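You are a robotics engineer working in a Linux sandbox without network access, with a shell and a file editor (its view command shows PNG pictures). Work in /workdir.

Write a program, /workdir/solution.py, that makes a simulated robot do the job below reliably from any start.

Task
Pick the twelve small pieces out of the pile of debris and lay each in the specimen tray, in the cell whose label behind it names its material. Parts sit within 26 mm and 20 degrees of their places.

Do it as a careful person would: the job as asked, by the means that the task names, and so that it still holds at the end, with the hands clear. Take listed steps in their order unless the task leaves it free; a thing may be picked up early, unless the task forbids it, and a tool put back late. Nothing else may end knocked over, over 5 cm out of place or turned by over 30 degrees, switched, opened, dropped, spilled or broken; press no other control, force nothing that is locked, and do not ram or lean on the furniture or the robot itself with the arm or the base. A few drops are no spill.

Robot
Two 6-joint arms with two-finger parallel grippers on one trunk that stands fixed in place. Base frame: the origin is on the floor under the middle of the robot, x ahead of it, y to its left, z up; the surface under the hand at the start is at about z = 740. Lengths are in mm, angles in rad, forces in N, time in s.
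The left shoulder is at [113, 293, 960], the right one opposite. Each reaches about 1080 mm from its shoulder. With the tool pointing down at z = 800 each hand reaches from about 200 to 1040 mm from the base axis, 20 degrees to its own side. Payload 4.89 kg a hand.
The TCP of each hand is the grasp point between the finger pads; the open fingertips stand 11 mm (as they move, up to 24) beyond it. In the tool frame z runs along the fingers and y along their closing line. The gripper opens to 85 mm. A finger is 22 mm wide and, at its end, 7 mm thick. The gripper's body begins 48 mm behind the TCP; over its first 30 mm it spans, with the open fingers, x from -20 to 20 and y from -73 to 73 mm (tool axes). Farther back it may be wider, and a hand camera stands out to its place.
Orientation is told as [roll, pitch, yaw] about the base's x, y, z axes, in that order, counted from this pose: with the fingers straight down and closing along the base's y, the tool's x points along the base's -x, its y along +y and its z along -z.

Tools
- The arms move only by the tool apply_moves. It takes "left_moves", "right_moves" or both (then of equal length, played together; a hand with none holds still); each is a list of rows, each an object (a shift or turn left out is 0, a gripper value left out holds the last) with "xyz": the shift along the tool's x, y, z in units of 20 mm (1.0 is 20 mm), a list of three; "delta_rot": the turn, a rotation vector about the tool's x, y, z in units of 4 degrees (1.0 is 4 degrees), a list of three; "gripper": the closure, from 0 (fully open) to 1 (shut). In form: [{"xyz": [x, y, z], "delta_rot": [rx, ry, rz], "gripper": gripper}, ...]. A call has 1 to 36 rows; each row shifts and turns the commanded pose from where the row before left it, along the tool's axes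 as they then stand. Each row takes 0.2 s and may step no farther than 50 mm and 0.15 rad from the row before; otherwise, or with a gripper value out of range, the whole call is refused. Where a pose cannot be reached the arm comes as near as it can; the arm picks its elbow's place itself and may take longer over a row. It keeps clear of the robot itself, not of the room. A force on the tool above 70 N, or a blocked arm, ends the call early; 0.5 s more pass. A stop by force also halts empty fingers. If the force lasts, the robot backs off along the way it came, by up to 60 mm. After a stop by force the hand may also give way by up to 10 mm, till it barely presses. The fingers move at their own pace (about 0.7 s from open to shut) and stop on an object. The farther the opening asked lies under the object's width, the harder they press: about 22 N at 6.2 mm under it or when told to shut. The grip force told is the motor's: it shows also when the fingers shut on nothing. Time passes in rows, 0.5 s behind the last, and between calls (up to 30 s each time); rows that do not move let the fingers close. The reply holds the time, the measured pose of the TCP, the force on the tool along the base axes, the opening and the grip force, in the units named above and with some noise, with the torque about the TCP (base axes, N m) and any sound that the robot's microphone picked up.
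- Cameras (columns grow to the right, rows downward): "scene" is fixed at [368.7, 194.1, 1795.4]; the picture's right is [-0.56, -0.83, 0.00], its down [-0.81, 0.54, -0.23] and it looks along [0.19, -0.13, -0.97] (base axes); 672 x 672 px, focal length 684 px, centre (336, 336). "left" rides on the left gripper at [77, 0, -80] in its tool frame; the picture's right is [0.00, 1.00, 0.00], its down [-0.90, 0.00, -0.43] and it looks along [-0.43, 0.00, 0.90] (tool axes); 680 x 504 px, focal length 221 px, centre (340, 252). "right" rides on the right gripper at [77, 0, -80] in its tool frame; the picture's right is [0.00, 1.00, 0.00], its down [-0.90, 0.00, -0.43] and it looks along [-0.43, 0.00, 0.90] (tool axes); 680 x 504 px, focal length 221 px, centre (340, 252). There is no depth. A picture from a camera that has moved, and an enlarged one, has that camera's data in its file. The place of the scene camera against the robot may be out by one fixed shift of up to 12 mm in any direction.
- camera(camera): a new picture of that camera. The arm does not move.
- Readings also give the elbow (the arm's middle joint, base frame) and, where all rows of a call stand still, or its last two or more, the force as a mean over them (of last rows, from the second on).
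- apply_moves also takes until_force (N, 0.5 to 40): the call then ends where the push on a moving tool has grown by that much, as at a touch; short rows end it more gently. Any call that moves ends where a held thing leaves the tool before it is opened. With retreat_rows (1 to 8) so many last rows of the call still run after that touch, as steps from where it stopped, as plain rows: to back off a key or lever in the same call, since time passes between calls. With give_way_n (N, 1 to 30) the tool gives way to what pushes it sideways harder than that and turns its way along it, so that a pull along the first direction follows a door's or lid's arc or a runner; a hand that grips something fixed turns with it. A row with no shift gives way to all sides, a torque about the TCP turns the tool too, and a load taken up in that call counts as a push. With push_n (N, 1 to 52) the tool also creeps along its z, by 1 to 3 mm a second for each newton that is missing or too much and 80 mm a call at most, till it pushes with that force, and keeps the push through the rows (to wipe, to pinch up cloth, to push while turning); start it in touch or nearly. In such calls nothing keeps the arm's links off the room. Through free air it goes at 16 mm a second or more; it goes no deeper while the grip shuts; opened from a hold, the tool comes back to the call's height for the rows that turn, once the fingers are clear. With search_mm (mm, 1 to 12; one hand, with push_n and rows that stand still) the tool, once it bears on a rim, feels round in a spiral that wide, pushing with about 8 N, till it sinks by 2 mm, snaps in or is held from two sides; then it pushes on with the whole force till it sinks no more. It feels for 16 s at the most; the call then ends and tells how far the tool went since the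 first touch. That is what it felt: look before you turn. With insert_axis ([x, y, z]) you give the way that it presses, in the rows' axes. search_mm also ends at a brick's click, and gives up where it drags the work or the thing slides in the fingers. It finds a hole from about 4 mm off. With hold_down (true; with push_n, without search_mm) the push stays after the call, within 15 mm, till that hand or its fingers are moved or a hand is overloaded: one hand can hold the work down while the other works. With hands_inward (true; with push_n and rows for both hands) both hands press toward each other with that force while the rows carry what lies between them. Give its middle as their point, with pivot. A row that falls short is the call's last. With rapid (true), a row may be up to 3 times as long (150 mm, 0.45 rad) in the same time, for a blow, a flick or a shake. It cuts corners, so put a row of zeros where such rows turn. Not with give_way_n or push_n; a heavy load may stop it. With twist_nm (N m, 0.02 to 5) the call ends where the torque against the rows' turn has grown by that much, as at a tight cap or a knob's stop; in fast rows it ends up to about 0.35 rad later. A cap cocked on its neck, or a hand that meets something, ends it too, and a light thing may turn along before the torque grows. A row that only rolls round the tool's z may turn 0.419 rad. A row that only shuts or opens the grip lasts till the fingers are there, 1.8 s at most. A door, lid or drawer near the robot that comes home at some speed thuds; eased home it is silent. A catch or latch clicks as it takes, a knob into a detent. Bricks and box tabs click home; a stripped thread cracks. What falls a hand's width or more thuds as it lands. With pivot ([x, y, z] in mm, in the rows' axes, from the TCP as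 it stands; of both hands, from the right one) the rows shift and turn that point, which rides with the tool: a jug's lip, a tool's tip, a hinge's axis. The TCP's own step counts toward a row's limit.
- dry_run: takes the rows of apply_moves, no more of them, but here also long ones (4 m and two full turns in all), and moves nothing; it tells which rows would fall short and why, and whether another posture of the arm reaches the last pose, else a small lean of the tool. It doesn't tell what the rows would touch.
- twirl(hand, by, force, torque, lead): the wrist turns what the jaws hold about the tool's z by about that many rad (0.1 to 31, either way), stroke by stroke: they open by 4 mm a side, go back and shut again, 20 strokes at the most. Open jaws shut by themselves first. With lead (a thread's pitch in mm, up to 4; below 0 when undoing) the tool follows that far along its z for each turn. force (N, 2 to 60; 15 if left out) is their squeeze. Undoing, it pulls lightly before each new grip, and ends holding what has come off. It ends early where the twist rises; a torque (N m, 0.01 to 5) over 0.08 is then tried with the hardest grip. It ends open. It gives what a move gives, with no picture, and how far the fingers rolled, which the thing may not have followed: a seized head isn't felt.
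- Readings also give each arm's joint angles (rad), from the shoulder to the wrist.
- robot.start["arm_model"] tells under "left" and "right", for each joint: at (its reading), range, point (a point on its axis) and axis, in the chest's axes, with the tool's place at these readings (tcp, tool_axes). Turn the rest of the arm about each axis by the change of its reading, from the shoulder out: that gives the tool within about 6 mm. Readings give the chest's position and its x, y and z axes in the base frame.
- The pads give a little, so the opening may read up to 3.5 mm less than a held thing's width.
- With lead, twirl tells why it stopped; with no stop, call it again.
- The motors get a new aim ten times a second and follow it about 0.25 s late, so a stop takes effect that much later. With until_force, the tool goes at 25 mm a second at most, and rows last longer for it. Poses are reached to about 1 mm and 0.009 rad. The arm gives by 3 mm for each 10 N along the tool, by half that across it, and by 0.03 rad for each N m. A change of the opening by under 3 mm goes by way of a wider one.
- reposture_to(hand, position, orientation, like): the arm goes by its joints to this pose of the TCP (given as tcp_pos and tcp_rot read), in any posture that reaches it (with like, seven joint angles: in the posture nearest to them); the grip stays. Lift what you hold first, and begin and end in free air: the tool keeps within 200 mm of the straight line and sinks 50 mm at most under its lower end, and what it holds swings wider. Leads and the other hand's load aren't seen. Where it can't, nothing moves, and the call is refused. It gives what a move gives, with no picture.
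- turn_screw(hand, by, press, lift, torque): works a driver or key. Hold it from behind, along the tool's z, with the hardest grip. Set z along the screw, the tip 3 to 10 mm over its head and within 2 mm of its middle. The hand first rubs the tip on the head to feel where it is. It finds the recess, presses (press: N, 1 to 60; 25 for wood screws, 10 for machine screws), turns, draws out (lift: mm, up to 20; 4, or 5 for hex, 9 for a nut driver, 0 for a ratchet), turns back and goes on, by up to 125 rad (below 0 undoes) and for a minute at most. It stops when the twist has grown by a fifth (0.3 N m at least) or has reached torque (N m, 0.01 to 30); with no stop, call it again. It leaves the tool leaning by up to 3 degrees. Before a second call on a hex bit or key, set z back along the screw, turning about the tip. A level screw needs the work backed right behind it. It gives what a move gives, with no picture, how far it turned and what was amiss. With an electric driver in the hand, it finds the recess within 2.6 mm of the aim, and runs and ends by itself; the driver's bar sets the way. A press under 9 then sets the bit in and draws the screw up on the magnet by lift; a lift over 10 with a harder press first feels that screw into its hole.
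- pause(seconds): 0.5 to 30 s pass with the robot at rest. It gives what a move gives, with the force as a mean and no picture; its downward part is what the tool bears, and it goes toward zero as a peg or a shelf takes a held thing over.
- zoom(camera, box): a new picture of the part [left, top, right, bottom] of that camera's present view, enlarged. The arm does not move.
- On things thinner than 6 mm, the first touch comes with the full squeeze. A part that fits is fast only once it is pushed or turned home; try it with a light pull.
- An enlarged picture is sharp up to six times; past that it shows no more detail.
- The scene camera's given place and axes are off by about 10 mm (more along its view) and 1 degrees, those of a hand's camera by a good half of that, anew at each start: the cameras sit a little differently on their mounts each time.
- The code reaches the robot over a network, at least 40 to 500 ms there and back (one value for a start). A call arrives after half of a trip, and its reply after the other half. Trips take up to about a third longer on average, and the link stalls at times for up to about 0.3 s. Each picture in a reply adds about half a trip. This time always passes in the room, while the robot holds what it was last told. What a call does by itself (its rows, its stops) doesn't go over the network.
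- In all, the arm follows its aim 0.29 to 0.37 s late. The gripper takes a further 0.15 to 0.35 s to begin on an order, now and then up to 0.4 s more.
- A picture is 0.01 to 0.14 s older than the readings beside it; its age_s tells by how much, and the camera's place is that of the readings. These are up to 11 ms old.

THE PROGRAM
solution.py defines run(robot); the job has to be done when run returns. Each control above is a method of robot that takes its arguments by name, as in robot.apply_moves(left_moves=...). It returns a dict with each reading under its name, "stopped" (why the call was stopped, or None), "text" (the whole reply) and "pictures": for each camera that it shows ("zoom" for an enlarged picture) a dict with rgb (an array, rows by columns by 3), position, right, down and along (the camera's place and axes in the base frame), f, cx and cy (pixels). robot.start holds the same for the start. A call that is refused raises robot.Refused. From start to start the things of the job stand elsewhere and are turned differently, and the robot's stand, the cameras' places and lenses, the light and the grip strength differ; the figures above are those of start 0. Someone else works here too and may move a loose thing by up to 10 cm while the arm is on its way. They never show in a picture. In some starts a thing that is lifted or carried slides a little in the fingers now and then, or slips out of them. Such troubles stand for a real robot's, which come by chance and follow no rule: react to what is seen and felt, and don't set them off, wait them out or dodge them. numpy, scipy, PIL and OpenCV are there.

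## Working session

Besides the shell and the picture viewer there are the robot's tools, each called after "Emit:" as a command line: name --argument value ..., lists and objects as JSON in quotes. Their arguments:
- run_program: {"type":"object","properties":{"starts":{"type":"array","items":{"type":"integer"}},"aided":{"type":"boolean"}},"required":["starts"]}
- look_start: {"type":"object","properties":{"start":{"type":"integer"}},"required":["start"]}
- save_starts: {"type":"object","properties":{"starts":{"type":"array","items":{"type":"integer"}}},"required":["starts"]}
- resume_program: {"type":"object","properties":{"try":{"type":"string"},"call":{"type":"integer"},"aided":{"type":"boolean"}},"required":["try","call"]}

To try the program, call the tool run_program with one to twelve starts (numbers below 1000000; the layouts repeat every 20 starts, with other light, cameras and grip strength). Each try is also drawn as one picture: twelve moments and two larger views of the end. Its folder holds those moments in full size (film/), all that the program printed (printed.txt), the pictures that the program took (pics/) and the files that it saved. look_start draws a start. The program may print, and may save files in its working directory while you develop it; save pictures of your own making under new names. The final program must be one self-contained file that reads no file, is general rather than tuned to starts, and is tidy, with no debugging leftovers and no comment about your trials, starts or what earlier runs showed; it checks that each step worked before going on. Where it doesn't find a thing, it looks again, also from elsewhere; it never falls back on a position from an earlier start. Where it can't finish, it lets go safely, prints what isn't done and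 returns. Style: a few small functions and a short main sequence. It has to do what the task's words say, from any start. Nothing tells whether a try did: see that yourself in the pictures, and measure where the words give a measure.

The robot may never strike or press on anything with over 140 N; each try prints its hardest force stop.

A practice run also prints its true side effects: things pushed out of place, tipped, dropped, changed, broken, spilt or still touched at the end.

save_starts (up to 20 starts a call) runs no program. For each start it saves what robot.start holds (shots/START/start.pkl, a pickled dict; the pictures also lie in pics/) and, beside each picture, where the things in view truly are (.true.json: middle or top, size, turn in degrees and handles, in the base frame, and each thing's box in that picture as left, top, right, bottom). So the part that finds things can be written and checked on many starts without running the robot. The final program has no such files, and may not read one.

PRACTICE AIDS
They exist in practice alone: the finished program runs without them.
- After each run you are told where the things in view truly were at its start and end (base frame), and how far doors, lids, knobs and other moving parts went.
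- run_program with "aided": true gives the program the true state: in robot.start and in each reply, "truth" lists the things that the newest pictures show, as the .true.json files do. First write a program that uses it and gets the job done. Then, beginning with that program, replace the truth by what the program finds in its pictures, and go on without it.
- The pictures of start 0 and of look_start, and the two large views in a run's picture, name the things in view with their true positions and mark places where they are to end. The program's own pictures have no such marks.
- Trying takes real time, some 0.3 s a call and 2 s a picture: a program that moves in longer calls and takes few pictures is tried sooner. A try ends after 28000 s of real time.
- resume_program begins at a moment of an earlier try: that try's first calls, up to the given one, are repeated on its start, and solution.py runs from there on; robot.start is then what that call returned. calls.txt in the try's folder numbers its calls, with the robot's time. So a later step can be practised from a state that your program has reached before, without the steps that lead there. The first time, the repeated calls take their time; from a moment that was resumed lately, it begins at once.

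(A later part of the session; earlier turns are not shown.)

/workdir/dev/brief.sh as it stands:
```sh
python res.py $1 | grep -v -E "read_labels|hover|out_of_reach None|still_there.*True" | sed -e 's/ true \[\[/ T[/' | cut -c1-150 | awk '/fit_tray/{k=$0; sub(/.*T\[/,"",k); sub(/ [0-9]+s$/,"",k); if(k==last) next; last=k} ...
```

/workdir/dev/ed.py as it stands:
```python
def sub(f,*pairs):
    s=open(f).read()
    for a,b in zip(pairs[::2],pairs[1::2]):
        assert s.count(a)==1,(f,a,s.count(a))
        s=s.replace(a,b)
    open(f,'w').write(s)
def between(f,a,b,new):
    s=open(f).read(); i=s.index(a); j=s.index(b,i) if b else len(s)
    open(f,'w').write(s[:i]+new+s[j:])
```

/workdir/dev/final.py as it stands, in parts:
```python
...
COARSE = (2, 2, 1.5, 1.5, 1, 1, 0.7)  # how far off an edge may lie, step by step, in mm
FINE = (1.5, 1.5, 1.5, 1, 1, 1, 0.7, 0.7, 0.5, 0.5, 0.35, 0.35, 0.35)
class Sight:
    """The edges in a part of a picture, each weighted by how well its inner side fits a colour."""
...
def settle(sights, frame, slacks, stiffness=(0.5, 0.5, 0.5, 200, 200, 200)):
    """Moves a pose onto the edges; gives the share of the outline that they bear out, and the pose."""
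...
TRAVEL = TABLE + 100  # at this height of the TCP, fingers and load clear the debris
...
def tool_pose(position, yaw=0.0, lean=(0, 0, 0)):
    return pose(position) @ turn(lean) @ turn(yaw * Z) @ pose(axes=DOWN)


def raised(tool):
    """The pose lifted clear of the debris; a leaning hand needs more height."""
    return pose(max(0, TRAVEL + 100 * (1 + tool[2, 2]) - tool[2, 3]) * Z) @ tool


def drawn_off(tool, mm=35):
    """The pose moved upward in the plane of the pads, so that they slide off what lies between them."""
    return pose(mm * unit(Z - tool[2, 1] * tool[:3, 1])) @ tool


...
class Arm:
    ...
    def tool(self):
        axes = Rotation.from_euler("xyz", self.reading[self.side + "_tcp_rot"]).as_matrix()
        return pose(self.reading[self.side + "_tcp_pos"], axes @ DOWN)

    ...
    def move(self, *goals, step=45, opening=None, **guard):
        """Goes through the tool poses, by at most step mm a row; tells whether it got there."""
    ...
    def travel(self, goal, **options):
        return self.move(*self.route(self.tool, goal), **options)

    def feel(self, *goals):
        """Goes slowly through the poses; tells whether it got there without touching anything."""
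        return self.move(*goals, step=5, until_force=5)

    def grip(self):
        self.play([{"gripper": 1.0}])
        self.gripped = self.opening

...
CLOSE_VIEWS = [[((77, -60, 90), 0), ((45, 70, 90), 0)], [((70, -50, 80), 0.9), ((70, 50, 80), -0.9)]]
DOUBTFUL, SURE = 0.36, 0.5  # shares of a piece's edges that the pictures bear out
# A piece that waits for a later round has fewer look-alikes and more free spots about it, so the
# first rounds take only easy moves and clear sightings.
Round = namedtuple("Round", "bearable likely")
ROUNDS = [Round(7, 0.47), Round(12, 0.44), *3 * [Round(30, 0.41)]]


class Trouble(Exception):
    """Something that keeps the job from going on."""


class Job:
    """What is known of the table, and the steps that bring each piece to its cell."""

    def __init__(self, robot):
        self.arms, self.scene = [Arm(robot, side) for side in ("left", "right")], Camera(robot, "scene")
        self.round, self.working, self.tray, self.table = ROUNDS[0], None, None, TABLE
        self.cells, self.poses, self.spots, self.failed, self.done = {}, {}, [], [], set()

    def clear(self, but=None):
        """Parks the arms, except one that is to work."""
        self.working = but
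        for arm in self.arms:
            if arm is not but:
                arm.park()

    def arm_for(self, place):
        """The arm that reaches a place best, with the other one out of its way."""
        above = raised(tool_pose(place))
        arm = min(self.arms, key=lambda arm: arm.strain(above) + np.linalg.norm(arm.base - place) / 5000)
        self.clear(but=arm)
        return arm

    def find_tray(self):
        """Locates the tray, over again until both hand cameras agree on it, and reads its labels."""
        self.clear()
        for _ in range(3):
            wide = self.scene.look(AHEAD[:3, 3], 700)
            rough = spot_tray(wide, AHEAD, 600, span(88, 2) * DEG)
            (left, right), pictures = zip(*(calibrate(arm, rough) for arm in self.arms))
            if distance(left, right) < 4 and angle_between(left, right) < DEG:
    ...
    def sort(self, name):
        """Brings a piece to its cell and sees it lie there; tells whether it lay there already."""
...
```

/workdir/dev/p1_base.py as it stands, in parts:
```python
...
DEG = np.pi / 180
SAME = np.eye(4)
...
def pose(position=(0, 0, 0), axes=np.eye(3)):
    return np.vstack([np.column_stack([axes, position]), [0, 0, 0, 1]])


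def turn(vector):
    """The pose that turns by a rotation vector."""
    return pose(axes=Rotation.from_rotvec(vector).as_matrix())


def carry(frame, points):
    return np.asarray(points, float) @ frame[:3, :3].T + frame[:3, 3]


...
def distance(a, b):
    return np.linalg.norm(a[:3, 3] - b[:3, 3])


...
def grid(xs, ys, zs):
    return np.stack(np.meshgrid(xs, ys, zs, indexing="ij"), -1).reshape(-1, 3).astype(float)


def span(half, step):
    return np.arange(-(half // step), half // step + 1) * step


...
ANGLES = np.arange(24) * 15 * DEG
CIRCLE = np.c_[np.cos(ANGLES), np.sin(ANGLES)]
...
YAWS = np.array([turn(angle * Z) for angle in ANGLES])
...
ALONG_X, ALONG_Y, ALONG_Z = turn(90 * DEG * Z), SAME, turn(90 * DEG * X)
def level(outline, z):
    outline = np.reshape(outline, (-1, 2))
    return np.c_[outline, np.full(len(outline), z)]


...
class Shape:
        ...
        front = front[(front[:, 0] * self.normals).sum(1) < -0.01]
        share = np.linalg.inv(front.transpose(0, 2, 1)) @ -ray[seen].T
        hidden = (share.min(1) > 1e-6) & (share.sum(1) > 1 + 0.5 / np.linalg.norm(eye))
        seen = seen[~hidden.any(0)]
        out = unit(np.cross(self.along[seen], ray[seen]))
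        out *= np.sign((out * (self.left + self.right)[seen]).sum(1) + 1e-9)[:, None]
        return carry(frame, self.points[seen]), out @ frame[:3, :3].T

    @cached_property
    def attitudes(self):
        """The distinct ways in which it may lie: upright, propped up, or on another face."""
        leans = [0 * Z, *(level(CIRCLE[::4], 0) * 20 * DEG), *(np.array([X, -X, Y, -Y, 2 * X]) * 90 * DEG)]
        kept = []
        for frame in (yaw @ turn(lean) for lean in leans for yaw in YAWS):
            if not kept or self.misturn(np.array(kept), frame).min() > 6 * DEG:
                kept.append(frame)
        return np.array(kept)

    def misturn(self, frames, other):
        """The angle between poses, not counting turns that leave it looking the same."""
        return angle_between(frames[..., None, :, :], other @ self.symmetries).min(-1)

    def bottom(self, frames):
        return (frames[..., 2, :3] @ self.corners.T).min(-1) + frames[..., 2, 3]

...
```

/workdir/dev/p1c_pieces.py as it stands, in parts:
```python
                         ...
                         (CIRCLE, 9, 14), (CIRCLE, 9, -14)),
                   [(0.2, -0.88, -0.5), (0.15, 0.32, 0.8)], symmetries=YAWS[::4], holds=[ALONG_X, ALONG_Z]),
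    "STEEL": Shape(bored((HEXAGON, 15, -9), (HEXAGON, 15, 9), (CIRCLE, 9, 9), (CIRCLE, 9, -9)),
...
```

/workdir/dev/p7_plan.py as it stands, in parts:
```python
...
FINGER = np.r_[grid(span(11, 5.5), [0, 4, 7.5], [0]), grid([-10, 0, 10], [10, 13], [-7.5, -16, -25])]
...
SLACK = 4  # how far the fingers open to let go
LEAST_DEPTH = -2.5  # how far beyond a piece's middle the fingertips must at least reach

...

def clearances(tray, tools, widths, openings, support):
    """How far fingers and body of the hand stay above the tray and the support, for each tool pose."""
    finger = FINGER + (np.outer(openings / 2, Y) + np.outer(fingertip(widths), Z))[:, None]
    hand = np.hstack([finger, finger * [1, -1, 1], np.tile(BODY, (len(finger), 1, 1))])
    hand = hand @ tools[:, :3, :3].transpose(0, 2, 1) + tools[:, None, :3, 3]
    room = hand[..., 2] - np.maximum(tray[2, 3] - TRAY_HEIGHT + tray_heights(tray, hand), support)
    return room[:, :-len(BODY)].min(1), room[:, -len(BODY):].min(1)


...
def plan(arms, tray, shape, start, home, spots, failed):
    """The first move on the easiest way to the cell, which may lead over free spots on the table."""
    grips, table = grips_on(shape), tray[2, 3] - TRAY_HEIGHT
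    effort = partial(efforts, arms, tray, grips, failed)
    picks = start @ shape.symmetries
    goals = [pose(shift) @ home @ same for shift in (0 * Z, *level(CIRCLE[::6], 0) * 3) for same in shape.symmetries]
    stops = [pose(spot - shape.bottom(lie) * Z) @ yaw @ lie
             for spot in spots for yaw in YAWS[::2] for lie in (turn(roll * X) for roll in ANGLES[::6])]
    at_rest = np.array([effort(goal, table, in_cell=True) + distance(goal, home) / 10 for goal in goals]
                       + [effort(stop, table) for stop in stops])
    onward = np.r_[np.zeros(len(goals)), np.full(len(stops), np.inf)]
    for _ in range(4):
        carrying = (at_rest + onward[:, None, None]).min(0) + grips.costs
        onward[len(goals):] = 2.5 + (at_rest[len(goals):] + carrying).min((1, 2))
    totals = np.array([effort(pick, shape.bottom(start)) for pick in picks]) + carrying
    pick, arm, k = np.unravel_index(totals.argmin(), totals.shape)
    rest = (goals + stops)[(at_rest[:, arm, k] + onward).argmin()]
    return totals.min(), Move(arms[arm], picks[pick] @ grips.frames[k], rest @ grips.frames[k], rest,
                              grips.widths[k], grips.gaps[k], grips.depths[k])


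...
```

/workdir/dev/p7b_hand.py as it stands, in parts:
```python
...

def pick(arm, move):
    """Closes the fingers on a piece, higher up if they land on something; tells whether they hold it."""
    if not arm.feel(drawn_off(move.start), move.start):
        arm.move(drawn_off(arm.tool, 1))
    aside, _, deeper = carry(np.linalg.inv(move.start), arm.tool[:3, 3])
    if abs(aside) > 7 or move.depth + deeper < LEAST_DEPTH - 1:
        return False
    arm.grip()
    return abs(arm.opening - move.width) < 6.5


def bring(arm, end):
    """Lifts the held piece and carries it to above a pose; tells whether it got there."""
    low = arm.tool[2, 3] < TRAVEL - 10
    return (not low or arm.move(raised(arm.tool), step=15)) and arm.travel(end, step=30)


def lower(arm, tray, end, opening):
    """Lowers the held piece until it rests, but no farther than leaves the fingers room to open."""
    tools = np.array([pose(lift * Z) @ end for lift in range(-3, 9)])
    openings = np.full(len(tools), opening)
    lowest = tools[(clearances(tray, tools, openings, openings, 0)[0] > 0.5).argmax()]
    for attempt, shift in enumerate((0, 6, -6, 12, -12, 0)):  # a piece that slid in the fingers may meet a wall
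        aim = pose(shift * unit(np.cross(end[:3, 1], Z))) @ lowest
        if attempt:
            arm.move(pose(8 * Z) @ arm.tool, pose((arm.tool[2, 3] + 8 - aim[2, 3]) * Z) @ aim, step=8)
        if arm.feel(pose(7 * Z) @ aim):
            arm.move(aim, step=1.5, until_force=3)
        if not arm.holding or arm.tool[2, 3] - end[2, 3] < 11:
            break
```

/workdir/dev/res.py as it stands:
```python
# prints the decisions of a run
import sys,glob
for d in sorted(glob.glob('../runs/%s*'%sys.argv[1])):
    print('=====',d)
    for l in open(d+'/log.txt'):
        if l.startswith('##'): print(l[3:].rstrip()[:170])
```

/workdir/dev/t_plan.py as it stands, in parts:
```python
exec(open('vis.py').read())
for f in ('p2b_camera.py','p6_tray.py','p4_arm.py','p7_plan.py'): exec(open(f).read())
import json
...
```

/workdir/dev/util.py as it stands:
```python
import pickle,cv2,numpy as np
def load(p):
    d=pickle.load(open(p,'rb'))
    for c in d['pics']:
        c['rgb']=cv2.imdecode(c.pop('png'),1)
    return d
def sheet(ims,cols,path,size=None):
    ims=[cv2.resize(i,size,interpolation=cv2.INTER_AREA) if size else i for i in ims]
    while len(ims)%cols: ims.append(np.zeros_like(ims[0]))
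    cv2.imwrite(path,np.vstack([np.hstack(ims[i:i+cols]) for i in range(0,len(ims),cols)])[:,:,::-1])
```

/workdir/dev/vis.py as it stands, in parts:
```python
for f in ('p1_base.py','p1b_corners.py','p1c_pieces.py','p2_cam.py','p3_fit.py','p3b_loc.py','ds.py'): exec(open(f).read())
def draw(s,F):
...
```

```bash
cd /workdir/dev; grep -E "^(71[4-9]|72[0-2]) " ../runs/017_start45/log.txt | cut -c1-200; grep -B1 -h "bring True" ../runs/016_start203/log.txt | grep -o "F \[[^]]*\]" | tr '\n' ' '; echo;  sh brief.sh 017_start40 | grep -E "FAULT|COPPER|inf|pick False|sort.*False done False|PINE" | head -90
```

```text
714 apply_moves left 16 {'until_force': 5} t 1855.0 [581.8, 151.9, 777.0] [-0.018, 0.014, -0.005] F [0.3, -0.2, -0.1] w 42.0 0.1 None []
715 apply_moves left 1 {} t 1861.1 [581.6, 149.2, 777.5] [-0.023, 0.012, -0.003] F [0.1, -6.3, 1.6] w 34.7 31.7 None []
716 apply_moves left 7 {} t 1863.7 [580.8, 151.6, 836.4] [-0.01, 0.014, -0.002] F [-0.9, -2.8, -7.6] w 34.9 31.8 None []
717 apply_moves left 15 {} t 1867.9 [499.3, 430.2, 838.4] [0.001, 0.009, 0.508] F [-0.3, -2.9, -7.4] w 34.9 31.6 None []
718 apply_moves left 16 {'until_force': 5} t 1869.6 [499.6, 431.7, 829.8] [0.0, 0.007, 0.504] F [-0.3, 1.4, -6.6] w 34.9 30.9 stopped in row 4 (left hand): the force on the tool changed by as much as 
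719 apply_moves left 5 {} t 1871.7 [503.8, 431.3, 838.2] [-0.002, 0.007, 0.52] F [-1.8, -0.4, -6.0] w 35.1 32.0 None []
720 apply_moves left 16 {'until_force': 5} t 1875.0 [504.8, 433.6, 796.5] [-0.004, -0.009, 0.518] F [-3.6, 1.0, -0.7] w 34.0 31.8 stopped in row 12 (left hand): the force on the tool changed by as muc
721 apply_moves left 6 {} t 1877.4 [494.8, 427.8, 804.3] [0.0, -0.007, 0.56] F [-0.8, 3.7, -1.5] w 33.8 31.5 None []
722 apply_moves left 9 {'until_force': 5} t 1879.5 [495.1, 428.1, 795.8] [-0.003, -0.007, 0.546] F [2.6, 1.5, 0.3] w 33.8 31.7 stopped in row 5 (left hand): the force on the tool changed by as much as
F [0.1, 0.2, -0.1] F [-0.3, 0.5, -1.0] F [0.2, -0.7, -0.8] F [-0.3, 0.4, -0.9] F [-0.1, -0.5, -0.7] F [0.1, 0.3, -1.3] F [-0.5, -0.4, -0.6] F [0.3, 0.0, -0.2] F [-0.9, 0.2, -0.1] F [0.4, -1.1, -0.9] F [0.1, -0.3, -0.5] F [0.6, 0.3, 0.1] F [0.2, 0.1, -0.9] F [-0.7, -0.3, -0.1] F [-0.5, 0.9, -1.2] F [-0.8, 0.6, -0.2] F [0.5, 0.3, -0.9] F [-0.2, -0.3, 0.4] F [0.3, -0.1, -0.3] F [0.1, -0.6, 0.8] F [-0.6, -0.4, -0.4] F [0.0, 0.3, -1.0] F [-0.1, 0.0, -1.0] F [-0.2, 0.5, -0.8] 
0 FAULT drop BRICK 0.9 [497.2 185.4 840.3]
66 plan BRICK spots 0 cost inf left lean 90/0 w 31.8 gap 12 d 11.0 start [482. 230. 764.] end [483. 218. 775.] 0s
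66 sort BRICK already False done False 24s
0 FAULT askew CONCRETE [3.5 0.  1.5] 22.67501484974637
0 FAULT drop TILE 0.0 [682.3 345.3 838.9]
0 FAULT drop PLASTER 0.9 [497.3 -43.2 839.1]
0 FAULT askew FOAM [1.6 0.  6.6] 8.060878374523066
238 leads PINE [[382, 333], [491, 613], [631, 563], [379, 85]] 4s
242 locate PINE at [382. 333. 754.] exp False -> 0.55 [383.6 333.  752.4] yaw -42 tilt 1 3s
242 plan PINE spots 0 cost 0.4 left lean 15/15 w 26.8 gap 12 d 5.5 start [387. 330. 770.] end [406. 218. 778.] 0s
0 FAULT drop PINE 0.0 [387.5 330.4 844.1]
258 locate PINE at [388. 330. 755.] exp True -> 0.56 [384.3 332.4 752.2] yaw -39 tilt 1 3s
258 plan PINE spots 0 cost 0.6 left lean 15/15 w 26.8 gap 12 d 5.5 start [388. 330. 770.] end [406. 218. 778.] 0s
277 locate PINE at [401. 218. 760.] exp True -> 0.52 [400.2 218.4 760.4] yaw -1 tilt 1 3s
277 sort PINE already False done True 16s
0 FAULT drop PLASTIC 0.9 [420.9  83.9 840.3]
360 leads COPPER [[607, 181], [505, 213]] 3s
364 locate COPPER at [607. 181. 754.] exp False -> 0.64 [606.5 179.1 751.4] yaw 148 tilt 1 2s
364 plan COPPER spots 0 cost 0.9 left lean 1/0 w 22.0 gap 12 d 4.5 start [591. 170. 771.] end [410.  33. 778.] 0s
0 FAULT drop COPPER 0.8 [446.4  62.1 838.9]
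382 locate COPPER at [446.  62. 755.] exp True -> 0.32 [475.4  54.7 776.9] yaw -95 tilt 39 2s
387 leads COPPER [[477, 45], [505, 210], [472, -82]] 4s
391 locate COPPER at [477.  45. 754.] exp False -> 0.25 [478.4  49.3 775. ] yaw -87 tilt 12 2s
395 locate COPPER at [505. 210. 754.] exp False -> 0.21 [483.4 219.8 762.9] yaw 77 tilt 17 1s
400 locate COPPER at [472. -82. 754.] exp False -> 0.15 [493.  -68.1 752.2] yaw -71 tilt 29 2s
409 leads COPPER [] 3s
414 leads COPPER [] 3s
423 leads COPPER [] 3s
423 sort COPPER already False done False 27s
0 FAULT askew BRASS [-0.4  0.   5.3] 18.182752244320763
0 FAULT drop STEEL 1.0 [ 405.4 -108.5  844. ]
490 plan BRICK spots 0 cost inf left lean 90/0 w 31.8 gap 12 d 11.0 start [482. 230. 764.] end [483. 218. 775.] 0s
490 sort BRICK already False done False 6s
524 locate PINE at [400. 218. 760.] exp True -> 0.52 [400.4 218.1 760.4] yaw -1 tilt 0 2s
524 sort PINE already True done True 3s
540 leads COPPER [[478, 45], [504, 213], [473, -147], [491, 565]] 3s
544 locate COPPER at [478.  45. 754.] exp False -> 0.28 [475.8  57.  769.6] yaw -100 tilt 27 1s
548 locate COPPER at [504. 213. 754.] exp False -> 0.20 [483.5 219.6 763.2] yaw 77 tilt 17 2s
553 locate COPPER at [ 473. -147.  754.] exp False -> 0.18 [ 451.4 -136.8  757.7] yaw -96 tilt 21 2s
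562 leads COPPER [] 2s
567 leads COPPER [] 2s
576 leads COPPER [] 2s
576 sort COPPER already False done False 15s
593 plan BRICK spots 0 cost inf left lean 89/0 w 31.8 gap 12 d 11.0 start [482. 230. 764.] end [483. 218. 775.] 0s
610 plan BRICK spots 0 cost inf left lean 89/0 w 31.8 gap 12 d 11.0 start [496. 468. 756.] end [483. 218. 775.] 0s
681 locate PINE at [400. 218. 760.] exp True -> 0.53 [400.1 218.5 760.3] yaw -0 tilt 2 2s
681 sort PINE already True done True 2s
698 leads COPPER [[477, 45], [492, 565]] 4s
702 locate COPPER at [477.  45. 754.] exp False -> 0.27 [476.4  50.1 779.3] yaw -93 tilt 10 2s
706 locate COPPER at [492. 565. 754.] exp False -> 0.11 [498.1 563.1 755.8] yaw 1 tilt 10 1s
716 leads COPPER [] 2s
721 leads COPPER [] 3s
730 leads COPPER [] 3s
730 sort COPPER already False done False 16s
781 locate PINE at [400. 219. 760.] exp True -> 0.51 [400.2 218.2 760.4] yaw -1 tilt 0 3s
781 sort PINE already True done True 3s
797 leads COPPER [[477, 45], [412, 187], [390, -83], [472, -25]] 3s
801 locate COPPER at [477.  45. 754.] exp False -> 0.28 [476.   53.4 774. ] yaw -92 tilt 29 2s
805 locate COPPER at [412. 187. 754.] exp False -> 0.15 [413.7 163.3 756.7] yaw -174 tilt 153 2s
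810 locate COPPER at [390. -83. 754.] exp False -> 0.18 [ 391.1 -104.5  757.7] yaw 91 tilt 7 2s
819 leads COPPER [] 2s
824 leads COPPER [[472, -25], [472, -83]] 3s
828 locate COPPER at [472. -25. 754.] exp False -> 0.20 [471.6 -40.1 759.2] yaw 89 tilt 12 1s
832 locate COPPER at [472. -83. 754.] exp False -> 0.15 [492.8 -68.8 753.9] yaw -71 tilt 27 2s
841 leads COPPER [] 3s
841 sort COPPER already False done False 24s
892 locate PINE at [400. 218. 760.] exp True -> 0.53 [400.3 218.3 760.2] yaw -0 tilt 0 3s
892 sort PINE already True done True 3s
908 leads COPPER [[477, 45], [472, -147]] 2s
912 locate COPPER at [477.  45. 754.] exp False -> 0.29 [477.7  52.3 771.3] yaw -89 tilt 24 2s
917 locate COPPER at [ 472. -147.  754.] exp False -> 0.17 [ 472.2 -122.9  775.8] yaw 176 tilt 29 2s
926 leads COPPER [] 3s
931 leads COPPER [[390, -82]] 3s
935 locate COPPER at [390. -82. 754.] exp False -> 0.18 [ 410.5 -106.4  756.5] yaw -0 tilt 22 1s
944 leads COPPER [] 3s
944 sort COPPER already False done False 18s
```

```bash
cd /workdir/dev; sh brief.sh 017_start43 | grep -A3 -E "FAULT|inf|pick False|sort.*False done False" | grep -v -E "bring|release|^--" | head -70
```

```text
0 FAULT drop CONCRETE 1.0 [433.9 199.5 838.3]
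82 fit_tray [400.9  99.9 763.9] yaw -0.22 T[399.0, 100.0, 752.0], -90.0] 1s
90 plan CONCRETE spots 0 cost inf left lean 84/0 w 34.7 gap 12 d 11.0 start [409. 203. 773.] end [435. 200. 775.] 0s
90 plan CONCRETE spots 1 cost 12.1 left lean 24/60 w 34.7 gap 12 d 2.0 start [412. 202. 791.] end [ 409. -318.  765.] 1s
90 sort CONCRETE already False done False 24s
96 leads ASPHALT [[353, -190], [267, 587], [268, -248], [279, 765]] 7s
100 locate ASPHALT at [ 353. -190.  754.] exp False -> 0.64 [ 352.  -188.3  753. ] yaw 160 tilt 0 2s
100 plan ASPHALT spots 0 cost 1.1 right lean 0/0 w 34.0 gap 12 d 4.0 start [ 352. -188.  772.] end [435. 133. 780.] 0s
0 FAULT askew ASPHALT [4.6 0.  4.7] 20.035102836659895
113 lower w 34.0 err [-5.  -0.2  9. ] 0s
0 FAULT drop TILE 0.5 [505.5 176.  841.4]
149 locate TILE at [506. 176. 755.] exp True -> 0.61 [506.9 178.3 755.4] yaw 31 tilt 21 3s
154 pick False w 46.0/33.6 err [ 0.8 -2.4 16.4] 0s
162 locate TILE at [507. 178. 755.] exp True -> 0.60 [506.8 178.3 755.7] yaw 31 tilt 20 2s
162 plan TILE spots 0 cost 6.3 left lean 35/15 w 33.6 gap 12 d -1.5 start [520. 182. 776.] end [439.  66. 781.] 0s
167 pick False w 46.4/33.6 err [ 1.4 -1.5 15.9] 0s
175 locate TILE at [507. 178. 756.] exp True -> 0.59 [506.6 178.5 755.5] yaw 31 tilt 21 2s
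175 plan TILE spots 0 cost 9.1 left lean 35/15 w 33.6 gap 12 d 0.0 start [519. 182. 774.] end [439.  66. 779.] 0s
175 sort TILE already False done False 21s
181 leads PLASTER [[551, 70], [560, 647], [522, 580], [540, 615]] 6s
185 locate PLASTER at [551.  70. 754.] exp False -> 0.67 [550.1  69.1 752.1] yaw 179 tilt 0 2s
185 plan PLASTER spots 0 cost 0.9 left lean 0/0 w 31.5 gap 12 d 2.5 start [550.  69. 773.] end [433.  -1. 780.] 0s
0 FAULT askew PLASTER [-2.8  0.   7.4] 12.760652077694973
206 lower w 30.4 err [ 0.6  0.5 14.3] 0s
0 FAULT drop FOAM 1.0 [442.3 -67.8 841.7]
244 locate FOAM at [442. -68. 755.] exp True -> 0.59 [435.9 -67.5 763.6] yaw 4 tilt 0 2s
0 FAULT drop PINE 0.9 [367.  279.  842.3]
271 locate PINE at [367. 279. 755.] exp True -> 0.49 [359.9 276.5 767.9] yaw -13 tilt 22 3s
0 FAULT drop CHIPBOARD 0.0 [559.6 -85.5 840.4]
322 locate CHIPBOARD at [560. -86. 755.] exp True -> 0.61 [562.3 -85.1 749. ] yaw -108 tilt 1 2s
0 FAULT drop PLASTIC 0.0 [538.7 144.6 840.5]
368 locate PLASTIC at [539. 145. 755.] exp True -> 0.60 [541.4 143.3 752.2] yaw -42 tilt 180 1s
0 FAULT askew COPPER [-5.5  0.   4.8] 22.762304224577925
408 lower w 22.0 err [-1.3  0.6  9.5] 0s
0 FAULT drop BRASS 0.8 [399.4  -0.8 839.7]
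447 locate BRASS at [399.  -1. 755.] exp True -> 0.66 [400.   -0.9 777.9] yaw 13 tilt 0 2s
510 plan CONCRETE spots 0 cost inf left lean 84/0 w 34.7 gap 12 d 11.0 start [410. 202. 773.] end [434. 200. 775.] 0s
510 plan CONCRETE spots 10 cost 9.4 left lean 24/60 w 34.7 gap 12 d 2.0 start [413. 202. 791.] end [594. 288. 765.] 3s
513 still_there CONCRETE False 0s
518 locate CONCRETE at [421. 197. 772.] exp True -> 0.44 [420.6 197.3 772.2] yaw 4 tilt 84 2s
518 plan CONCRETE spots 0 cost inf left lean 84/0 w 34.7 gap 12 d 11.0 start [410. 202. 773.] end [434. 200. 775.] 0s
518 plan CONCRETE spots 10 cost 9.4 left lean 24/60 w 34.7 gap 12 d 2.0 start [413. 202. 791.] end [594. 288. 765.] 3s
521 still_there CONCRETE False 0s
526 locate CONCRETE at [421. 197. 772.] exp True -> 0.44 [420.7 197.5 771.9] yaw 0 tilt 84 2s
526 plan CONCRETE spots 0 cost inf left lean 84/0 w 34.7 gap 12 d 11.0 start [410. 202. 773.] end [434. 200. 775.] 0s
526 plan CONCRETE spots 10 cost 9.4 left lean 24/60 w 34.7 gap 12 d 2.0 start [413. 202. 791.] end [594. 288. 765.] 3s
529 still_there CONCRETE False 0s
534 locate CONCRETE at [421. 197. 772.] exp True -> 0.44 [420.7 197.6 771.6] yaw 1 tilt 84 2s
534 plan CONCRETE spots 0 cost inf left lean 84/0 w 34.7 gap 12 d 11.0 start [410. 203. 773.] end [434. 200. 775.] 0s
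534 plan CONCRETE spots 10 cost 9.4 left lean 24/60 w 34.7 gap 12 d 2.0 start [413. 202. 791.] end [594. 288. 765.] 3s
537 still_there CONCRETE False 0s
542 locate CONCRETE at [421. 198. 772.] exp True -> 0.43 [420.7 197.5 771.9] yaw 3 tilt 84 2s
542 plan CONCRETE spots 0 cost inf left lean 84/0 w 34.7 gap 12 d 11.0 start [410. 202. 773.] end [435. 200. 775.] 0s
542 plan CONCRETE spots 10 cost 9.3 left lean 24/60 w 34.7 gap 12 d 2.0 start [413. 202. 791.] end [594. 288. 765.] 4s
547 pick True w 34.0/34.7 err [1.2 0.6 0.1] 0s
```

```bash
cd /workdir/dev; export OMP_NUM_THREADS=1 OPENBLAS_NUM_THREADS=1; python - <<'E'
from util import *
ims=[]
for run,ns in (('017_start40',(380,382,389,391)),('017_start45',(423,425,56,58)),('017_start45',(305,307,318,320)),('017_start43',(147,149,516,518))):
    d=load(f'../runs/{run}/data.pkl'); P=d['pics']
    for n in ns:
        p=[p for p in P if p['n']<=n][-1]; ims.append(p['rgb'])
    print([t for t in p['truth'] if t['name'] in('copper elbow',)])
sheet(ims,4,'a.png',(400,300))
E
```

```text
[{'name': 'copper elbow', 'centre': [471.0, 52.0, 777.0], 'size': [48.0, 46.0, 31.0], 'yaw': 134.0, 'tilt': 115, 'foot_top_z': [740.0, 813.0]}]
[{'name': 'copper elbow', 'centre': [705.0, -188.0, 751.0], 'size': [48.0, 46.0, 31.0], 'yaw': -77.0, 'tilt': 0, 'foot_top_z': [736.0, 766.0]}]
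[{'name': 'copper elbow', 'centre': [705.0, -188.0, 751.0], 'size': [48.0, 46.0, 31.0], 'yaw': -77.0, 'tilt': 0, 'foot_top_z': [736.0, 766.0]}]
[{'name': 'copper elbow', 'centre': [367.0, 67.0, 759.0], 'size': [48.0, 46.0, 31.0], 'yaw': 5.0, 'tilt': 0, 'foot_top_z': [744.0, 774.0]}]
```

View /workdir/dev/a.png

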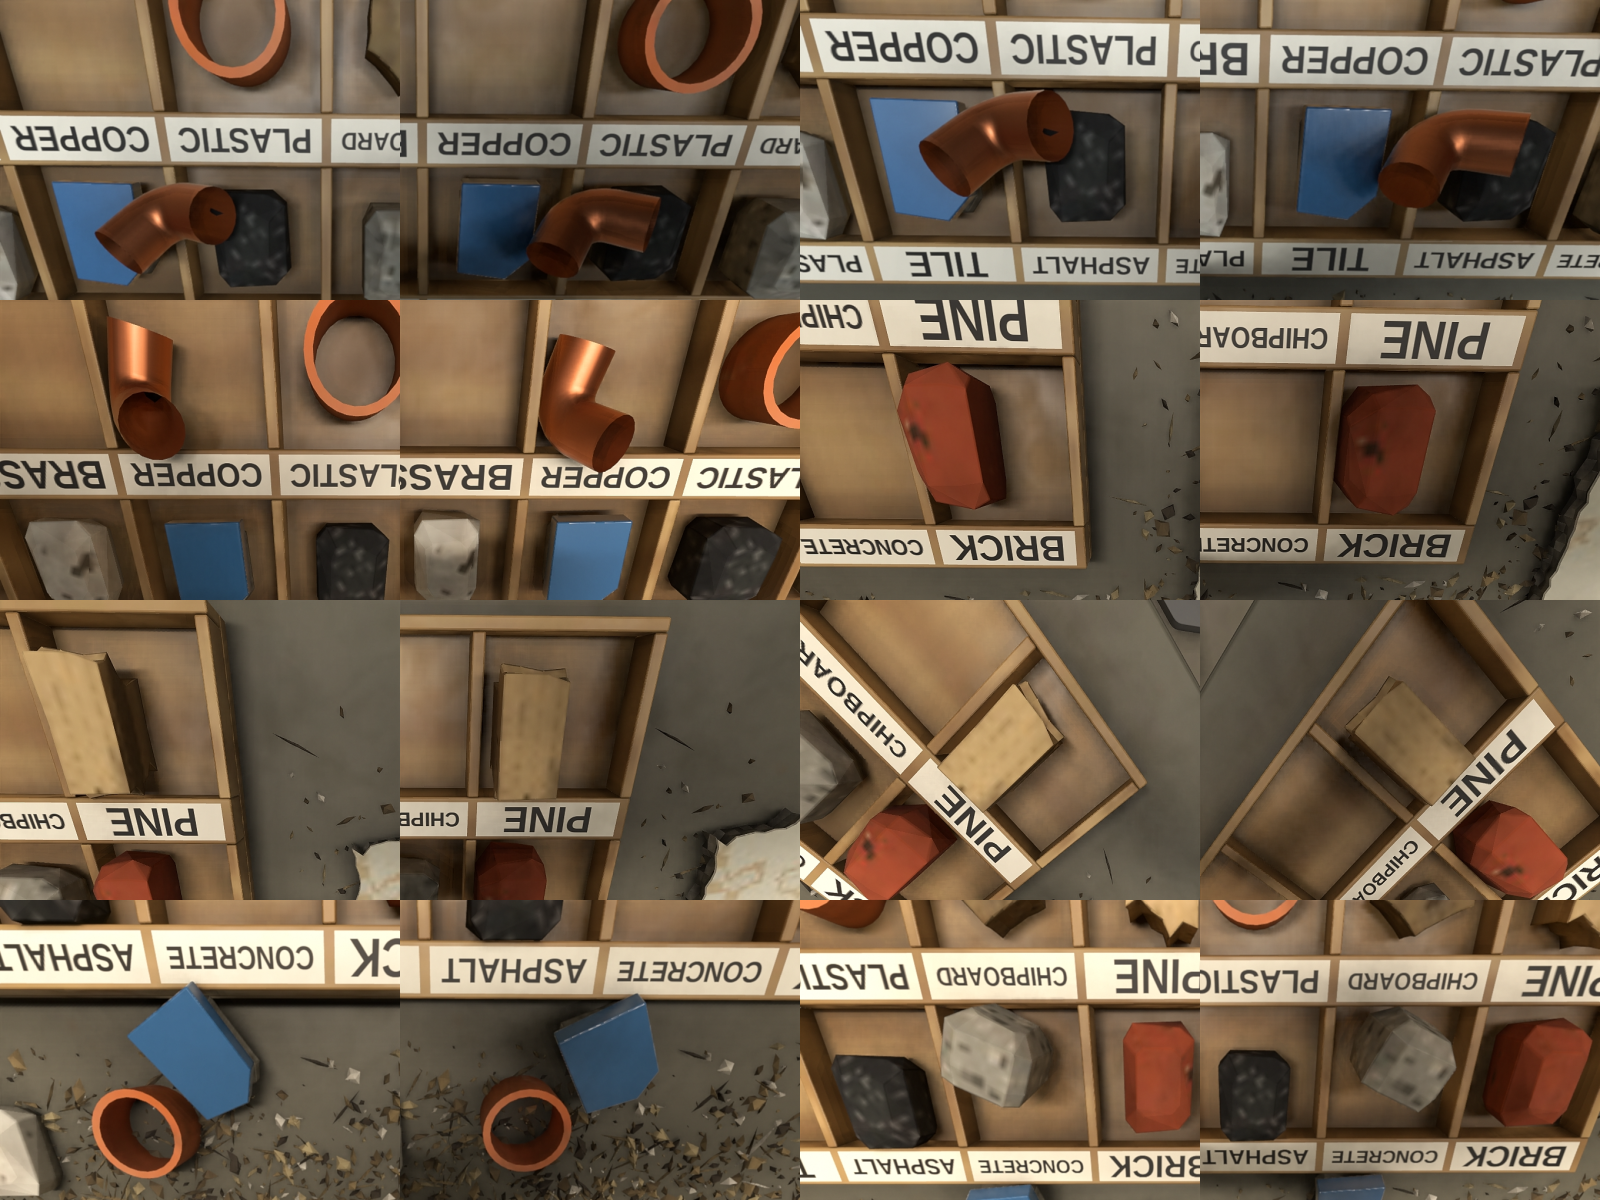

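```bash
cd /workdir/dev; export OMP_NUM_THREADS=1 OPENBLAS_NUM_THREADS=1; python - <<'E'
import glob,re,collections
D=collections.defaultdict(list)
for f in glob.glob('../runs/01[3-7]*/log.txt'):
    for l in open(f):
        if l.startswith('##'):
            w=l.split()
            if w[2]=='plan': name=w[3]
            if w[2]=='pick' and w[3]=='True':
                a,b=map(float,w[5].split('/')); D[name].append(round(a-b,1))
for k,v in D.items(): v.sort(); print(k,len(v),v[:3],v[-4:])
E
mkdir -p old/v16; cp p*.py old/v16/; python - <<'E'
from ed import *
sub('p1c_pieces.py',', holds=[ALONG_X, ALONG_Z]),','),')
between('p1_base.py','    @cached_property\n    def attitudes','    def misturn','''    def yawed(self, leans):
        """The distinct poses that it takes when it is leant in these ways and turned about the vertical."""
        kept = []
        for frame in (yaw @ turn(lean) for lean in leans for yaw in YAWS):
            if not kept or self.misturn(np.array(kept), frame).min() > 6 * DEG:
                kept.append(frame)
        return np.array(kept)

    @cached_property
    def attitudes(self):
        """The ways in which it tends to lie: upright, propped up a little, or on another face."""
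        return self.yawed([0 * Z, *(level(CIRCLE[::4], 0) * 20 * DEG), *(np.array([X, -X, Y, -Y, 2 * X]) * 90 * DEG)])

    @cached_property
    def odd_attitudes(self):
        """Those in which it may come to rest after a fall, spread evenly over all there are."""
        k = np.arange(64) + 0.5
        return self.yawed(np.c_[np.cos(2.4 * k), np.sin(2.4 * k), 0 * k] * np.arccos(1 - k / 32)[:, None])

''')
open('p3b_loc.py','w').write('''DOUBTFUL, SURE = 0.36, 0.5  # shares of a piece's edges that the pictures bear out


def distinct(shape, frames, count, mm, angle):
    kept = []
    for frame in frames:
        if len(kept) < count and all(distance(frame, other) > mm or shape.misturn(frame, other) > angle
                                     for other in kept):
            kept.append(frame)
    return kept


def rough_poses(sights, frames, table):
    """Those of the poses that fit best, each shifted to where it does."""
    shape, shifts = sights[0].shape, grid(span(24, 2), span(24, 2), np.arange(-8, 33, 4))
    votes = sum(sight.votes(frames, shifts) for sight in sights)
    votes[shape.bottom(frames)[:, None] + shifts[:, 2] < table - 4] = 0
    ranked = (pose(shifts[votes[k].argmax()]) @ frames[k] for k in np.argsort(-votes.max(1)))
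    return distinct(shape, ranked, 16, 6, 18 * DEG)


def locate(shape, pictures, place, table, expected, tumbled):
    """The pose near a place at which the pictures best show the piece, with the share of edges found."""
    def merit(fit):
        """A piece tends to lie upright or as it was laid, and it cannot lie below the table."""
        share, frame = fit
        return (share - 0.04 * (shape.misturn(YAWS, frame).min() > 45 * DEG)
                + 0.05 * (expected is not None and shape.misturn(frame, expected) < 45 * DEG)
                - 0.03 * max(0, table - 2.5 - shape.bottom(frame)))

    def best_among(attitudes):
        seeds = rough_poses(coarse, pose(middle) @ attitudes, table) + ([] if expected is None else [expected])
        fits = sorted((settle(coarse, seed, COARSE) for seed in seeds), key=merit, reverse=True)
        seeds = distinct(shape, [frame for _, frame in fits], 5, 2, 8 * DEG)
        fine = [Sight(picture, shape, seeds[0][:3, 3], 40, 0.2) for picture in pictures]
        best = max((settle(fine, seed, FINE) for seed in seeds), key=merit)
        seeds = [best[1] @ turn(v) for v in (*np.pi * np.eye(3), *level(CIRCLE[::6], 0) * 10 * DEG)]
        return max([best, *(settle(fine, seed, FINE) for seed in seeds)], key=merit)

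    middle = np.r_[place[:2], table + 16]
    coarse = [Sight(picture, shape, middle, 62, 0.6) for picture in pictures]
    fit = best_among(shape.attitudes)
    return max(fit, best_among(shape.odd_attitudes), key=merit) if tumbled and fit[0] < SURE else fit
''')
between('p7_plan.py','LEAST_DEPTH =','def clearances','''
# A grip's gap is how much wider than the piece the fingers open, its spare how far short they may stop.
Grips = namedtuple("Grips", "frames widths gaps spares costs")
Move = namedtuple("Move", "arm start end rest width gap spare")


def fingertip(opening):
    """How far the fingertips stand beyond the TCP."""
    return 24 - ((opening - 15) / 19.4) ** 2


def grips_on(shape):
    """The ways to grip a piece; one that is shallow, cramped or on a second-best hold costs more."""
    ways = []
    for (rank, hold), pitch in product(enumerate(shape.holds), ANGLES):
        points = carry(np.linalg.inv(hold), shape.points)
        width = np.ptp(points[abs(points[:, 0]) < 11, 1])
        across, along, up = carry(turn(-pitch * Y), points).T
        sides = [np.where(abs(across) < 11, sign * along, -np.inf) for sign in (1, -1)]
        least = min(-2.5, 4 - min(up[side > side.max() - 1.5].max() for side in sides))
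        for yaw, shallow, gap in product((0, np.pi), (0, 2.5, 5, 6.5, 9, 11, 13.5, 15.5), (12, 6)):
            depth = -shape.bottom(SAME) - 4 - shallow  # of the fingertips beyond the piece's middle
            if depth > least:
                frame = hold @ turn(pitch * Y) @ tool_pose((fingertip(width) - depth) * Z, yaw)
                cost = rank + (max(0, 6 - depth) / 5) ** 2 + shallow / 50 + (12 - gap) / 12
                ways.append((frame, width, gap, depth - least, cost))
    return Grips(*map(np.array, zip(*ways)))


''')
sub('p7_plan.py','''    """How far fingers and body of the hand stay above the tray and the support, for each tool pose."""
    finger = FINGER + (np.outer(openings / 2, Y) + np.outer(fingertip(widths), Z))[:, None]
''','''    """How far the fingers, shut or open, and the hand's body stay above the tray and the support."""
    finger = np.hstack([FINGER + (np.outer(apart / 2, Y) + np.outer(fingertip(widths), Z))[:, None]
                        for apart in (widths, openings)])
''','grips.depths[k]','grips.spares[k]')
between('p7b_hand.py','def pick','def lower','''def pick(arm, move):
    """Grips a piece, higher up if the fingers land on something; tells whether it alone comes up in them."""
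    if not arm.feel(drawn_off(move.start), move.start):
        arm.move(drawn_off(arm.tool, 1))
    aside, _, deeper = carry(np.linalg.inv(move.start), arm.tool[:3, 3])
    if abs(aside) > 7 or move.spare + deeper < -1:
        return False
    arm.grip()
    return -11 < arm.opening - move.width < 4


def bring(arm, end):
    """Lifts the held piece and carries it to above a pose; tells whether it got there."""
    low = arm.tool[2, 3] < TRAVEL - 10
    return (not low or arm.move(raised(arm.tool), step=15)) and arm.travel(end, step=30)


''')
E
cat p7b_hand.py | head -5
```

```text
BRICK 29 [-0.9, -0.6, -0.5] [0.0, 0.0, 0.2, 5.2]
CONCRETE 27 [-0.8, -0.7, -0.5] [0.3, 0.3, 0.3, 0.3]
ASPHALT 27 [-0.5, -0.5, -0.5] [0.2, 0.2, 0.2, 0.2]
TILE 27 [0.1, 0.1, 0.2] [0.6, 0.6, 0.6, 0.7]
FOAM 29 [-0.9, -0.8, -0.7] [0.0, 0.0, 0.1, 0.4]
PINE 29 [0.5, 0.5, 0.9] [1.3, 1.4, 1.4, 1.5]
PLASTIC 27 [-1.8, -1.7, -1.7] [0.1, 0.1, 0.2, 0.3]
COPPER 24 [-0.3, -0.2, -0.2] [0.3, 0.3, 0.4, 0.8]
BRASS 27 [-4.4, -4.4, -4.4] [4.6, 4.7, 4.8, 4.9]
STEEL 30 [-0.3, -0.3, -0.3] [0.1, 0.1, 0.2, 0.2]
PLASTER 24 [-1.2, -1.1, -0.9] [0.0, 0.1, 0.2, 0.2]
CHIPBOARD 27 [0.1, 0.3, 0.3] [0.9, 1.0, 1.0, 1.1]
# ---------------------------------------------------------------- picking and placing


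def pick(arm, move):
    """Grips a piece, higher up if the fingers land on something; tells whether it alone comes up in them."""
```

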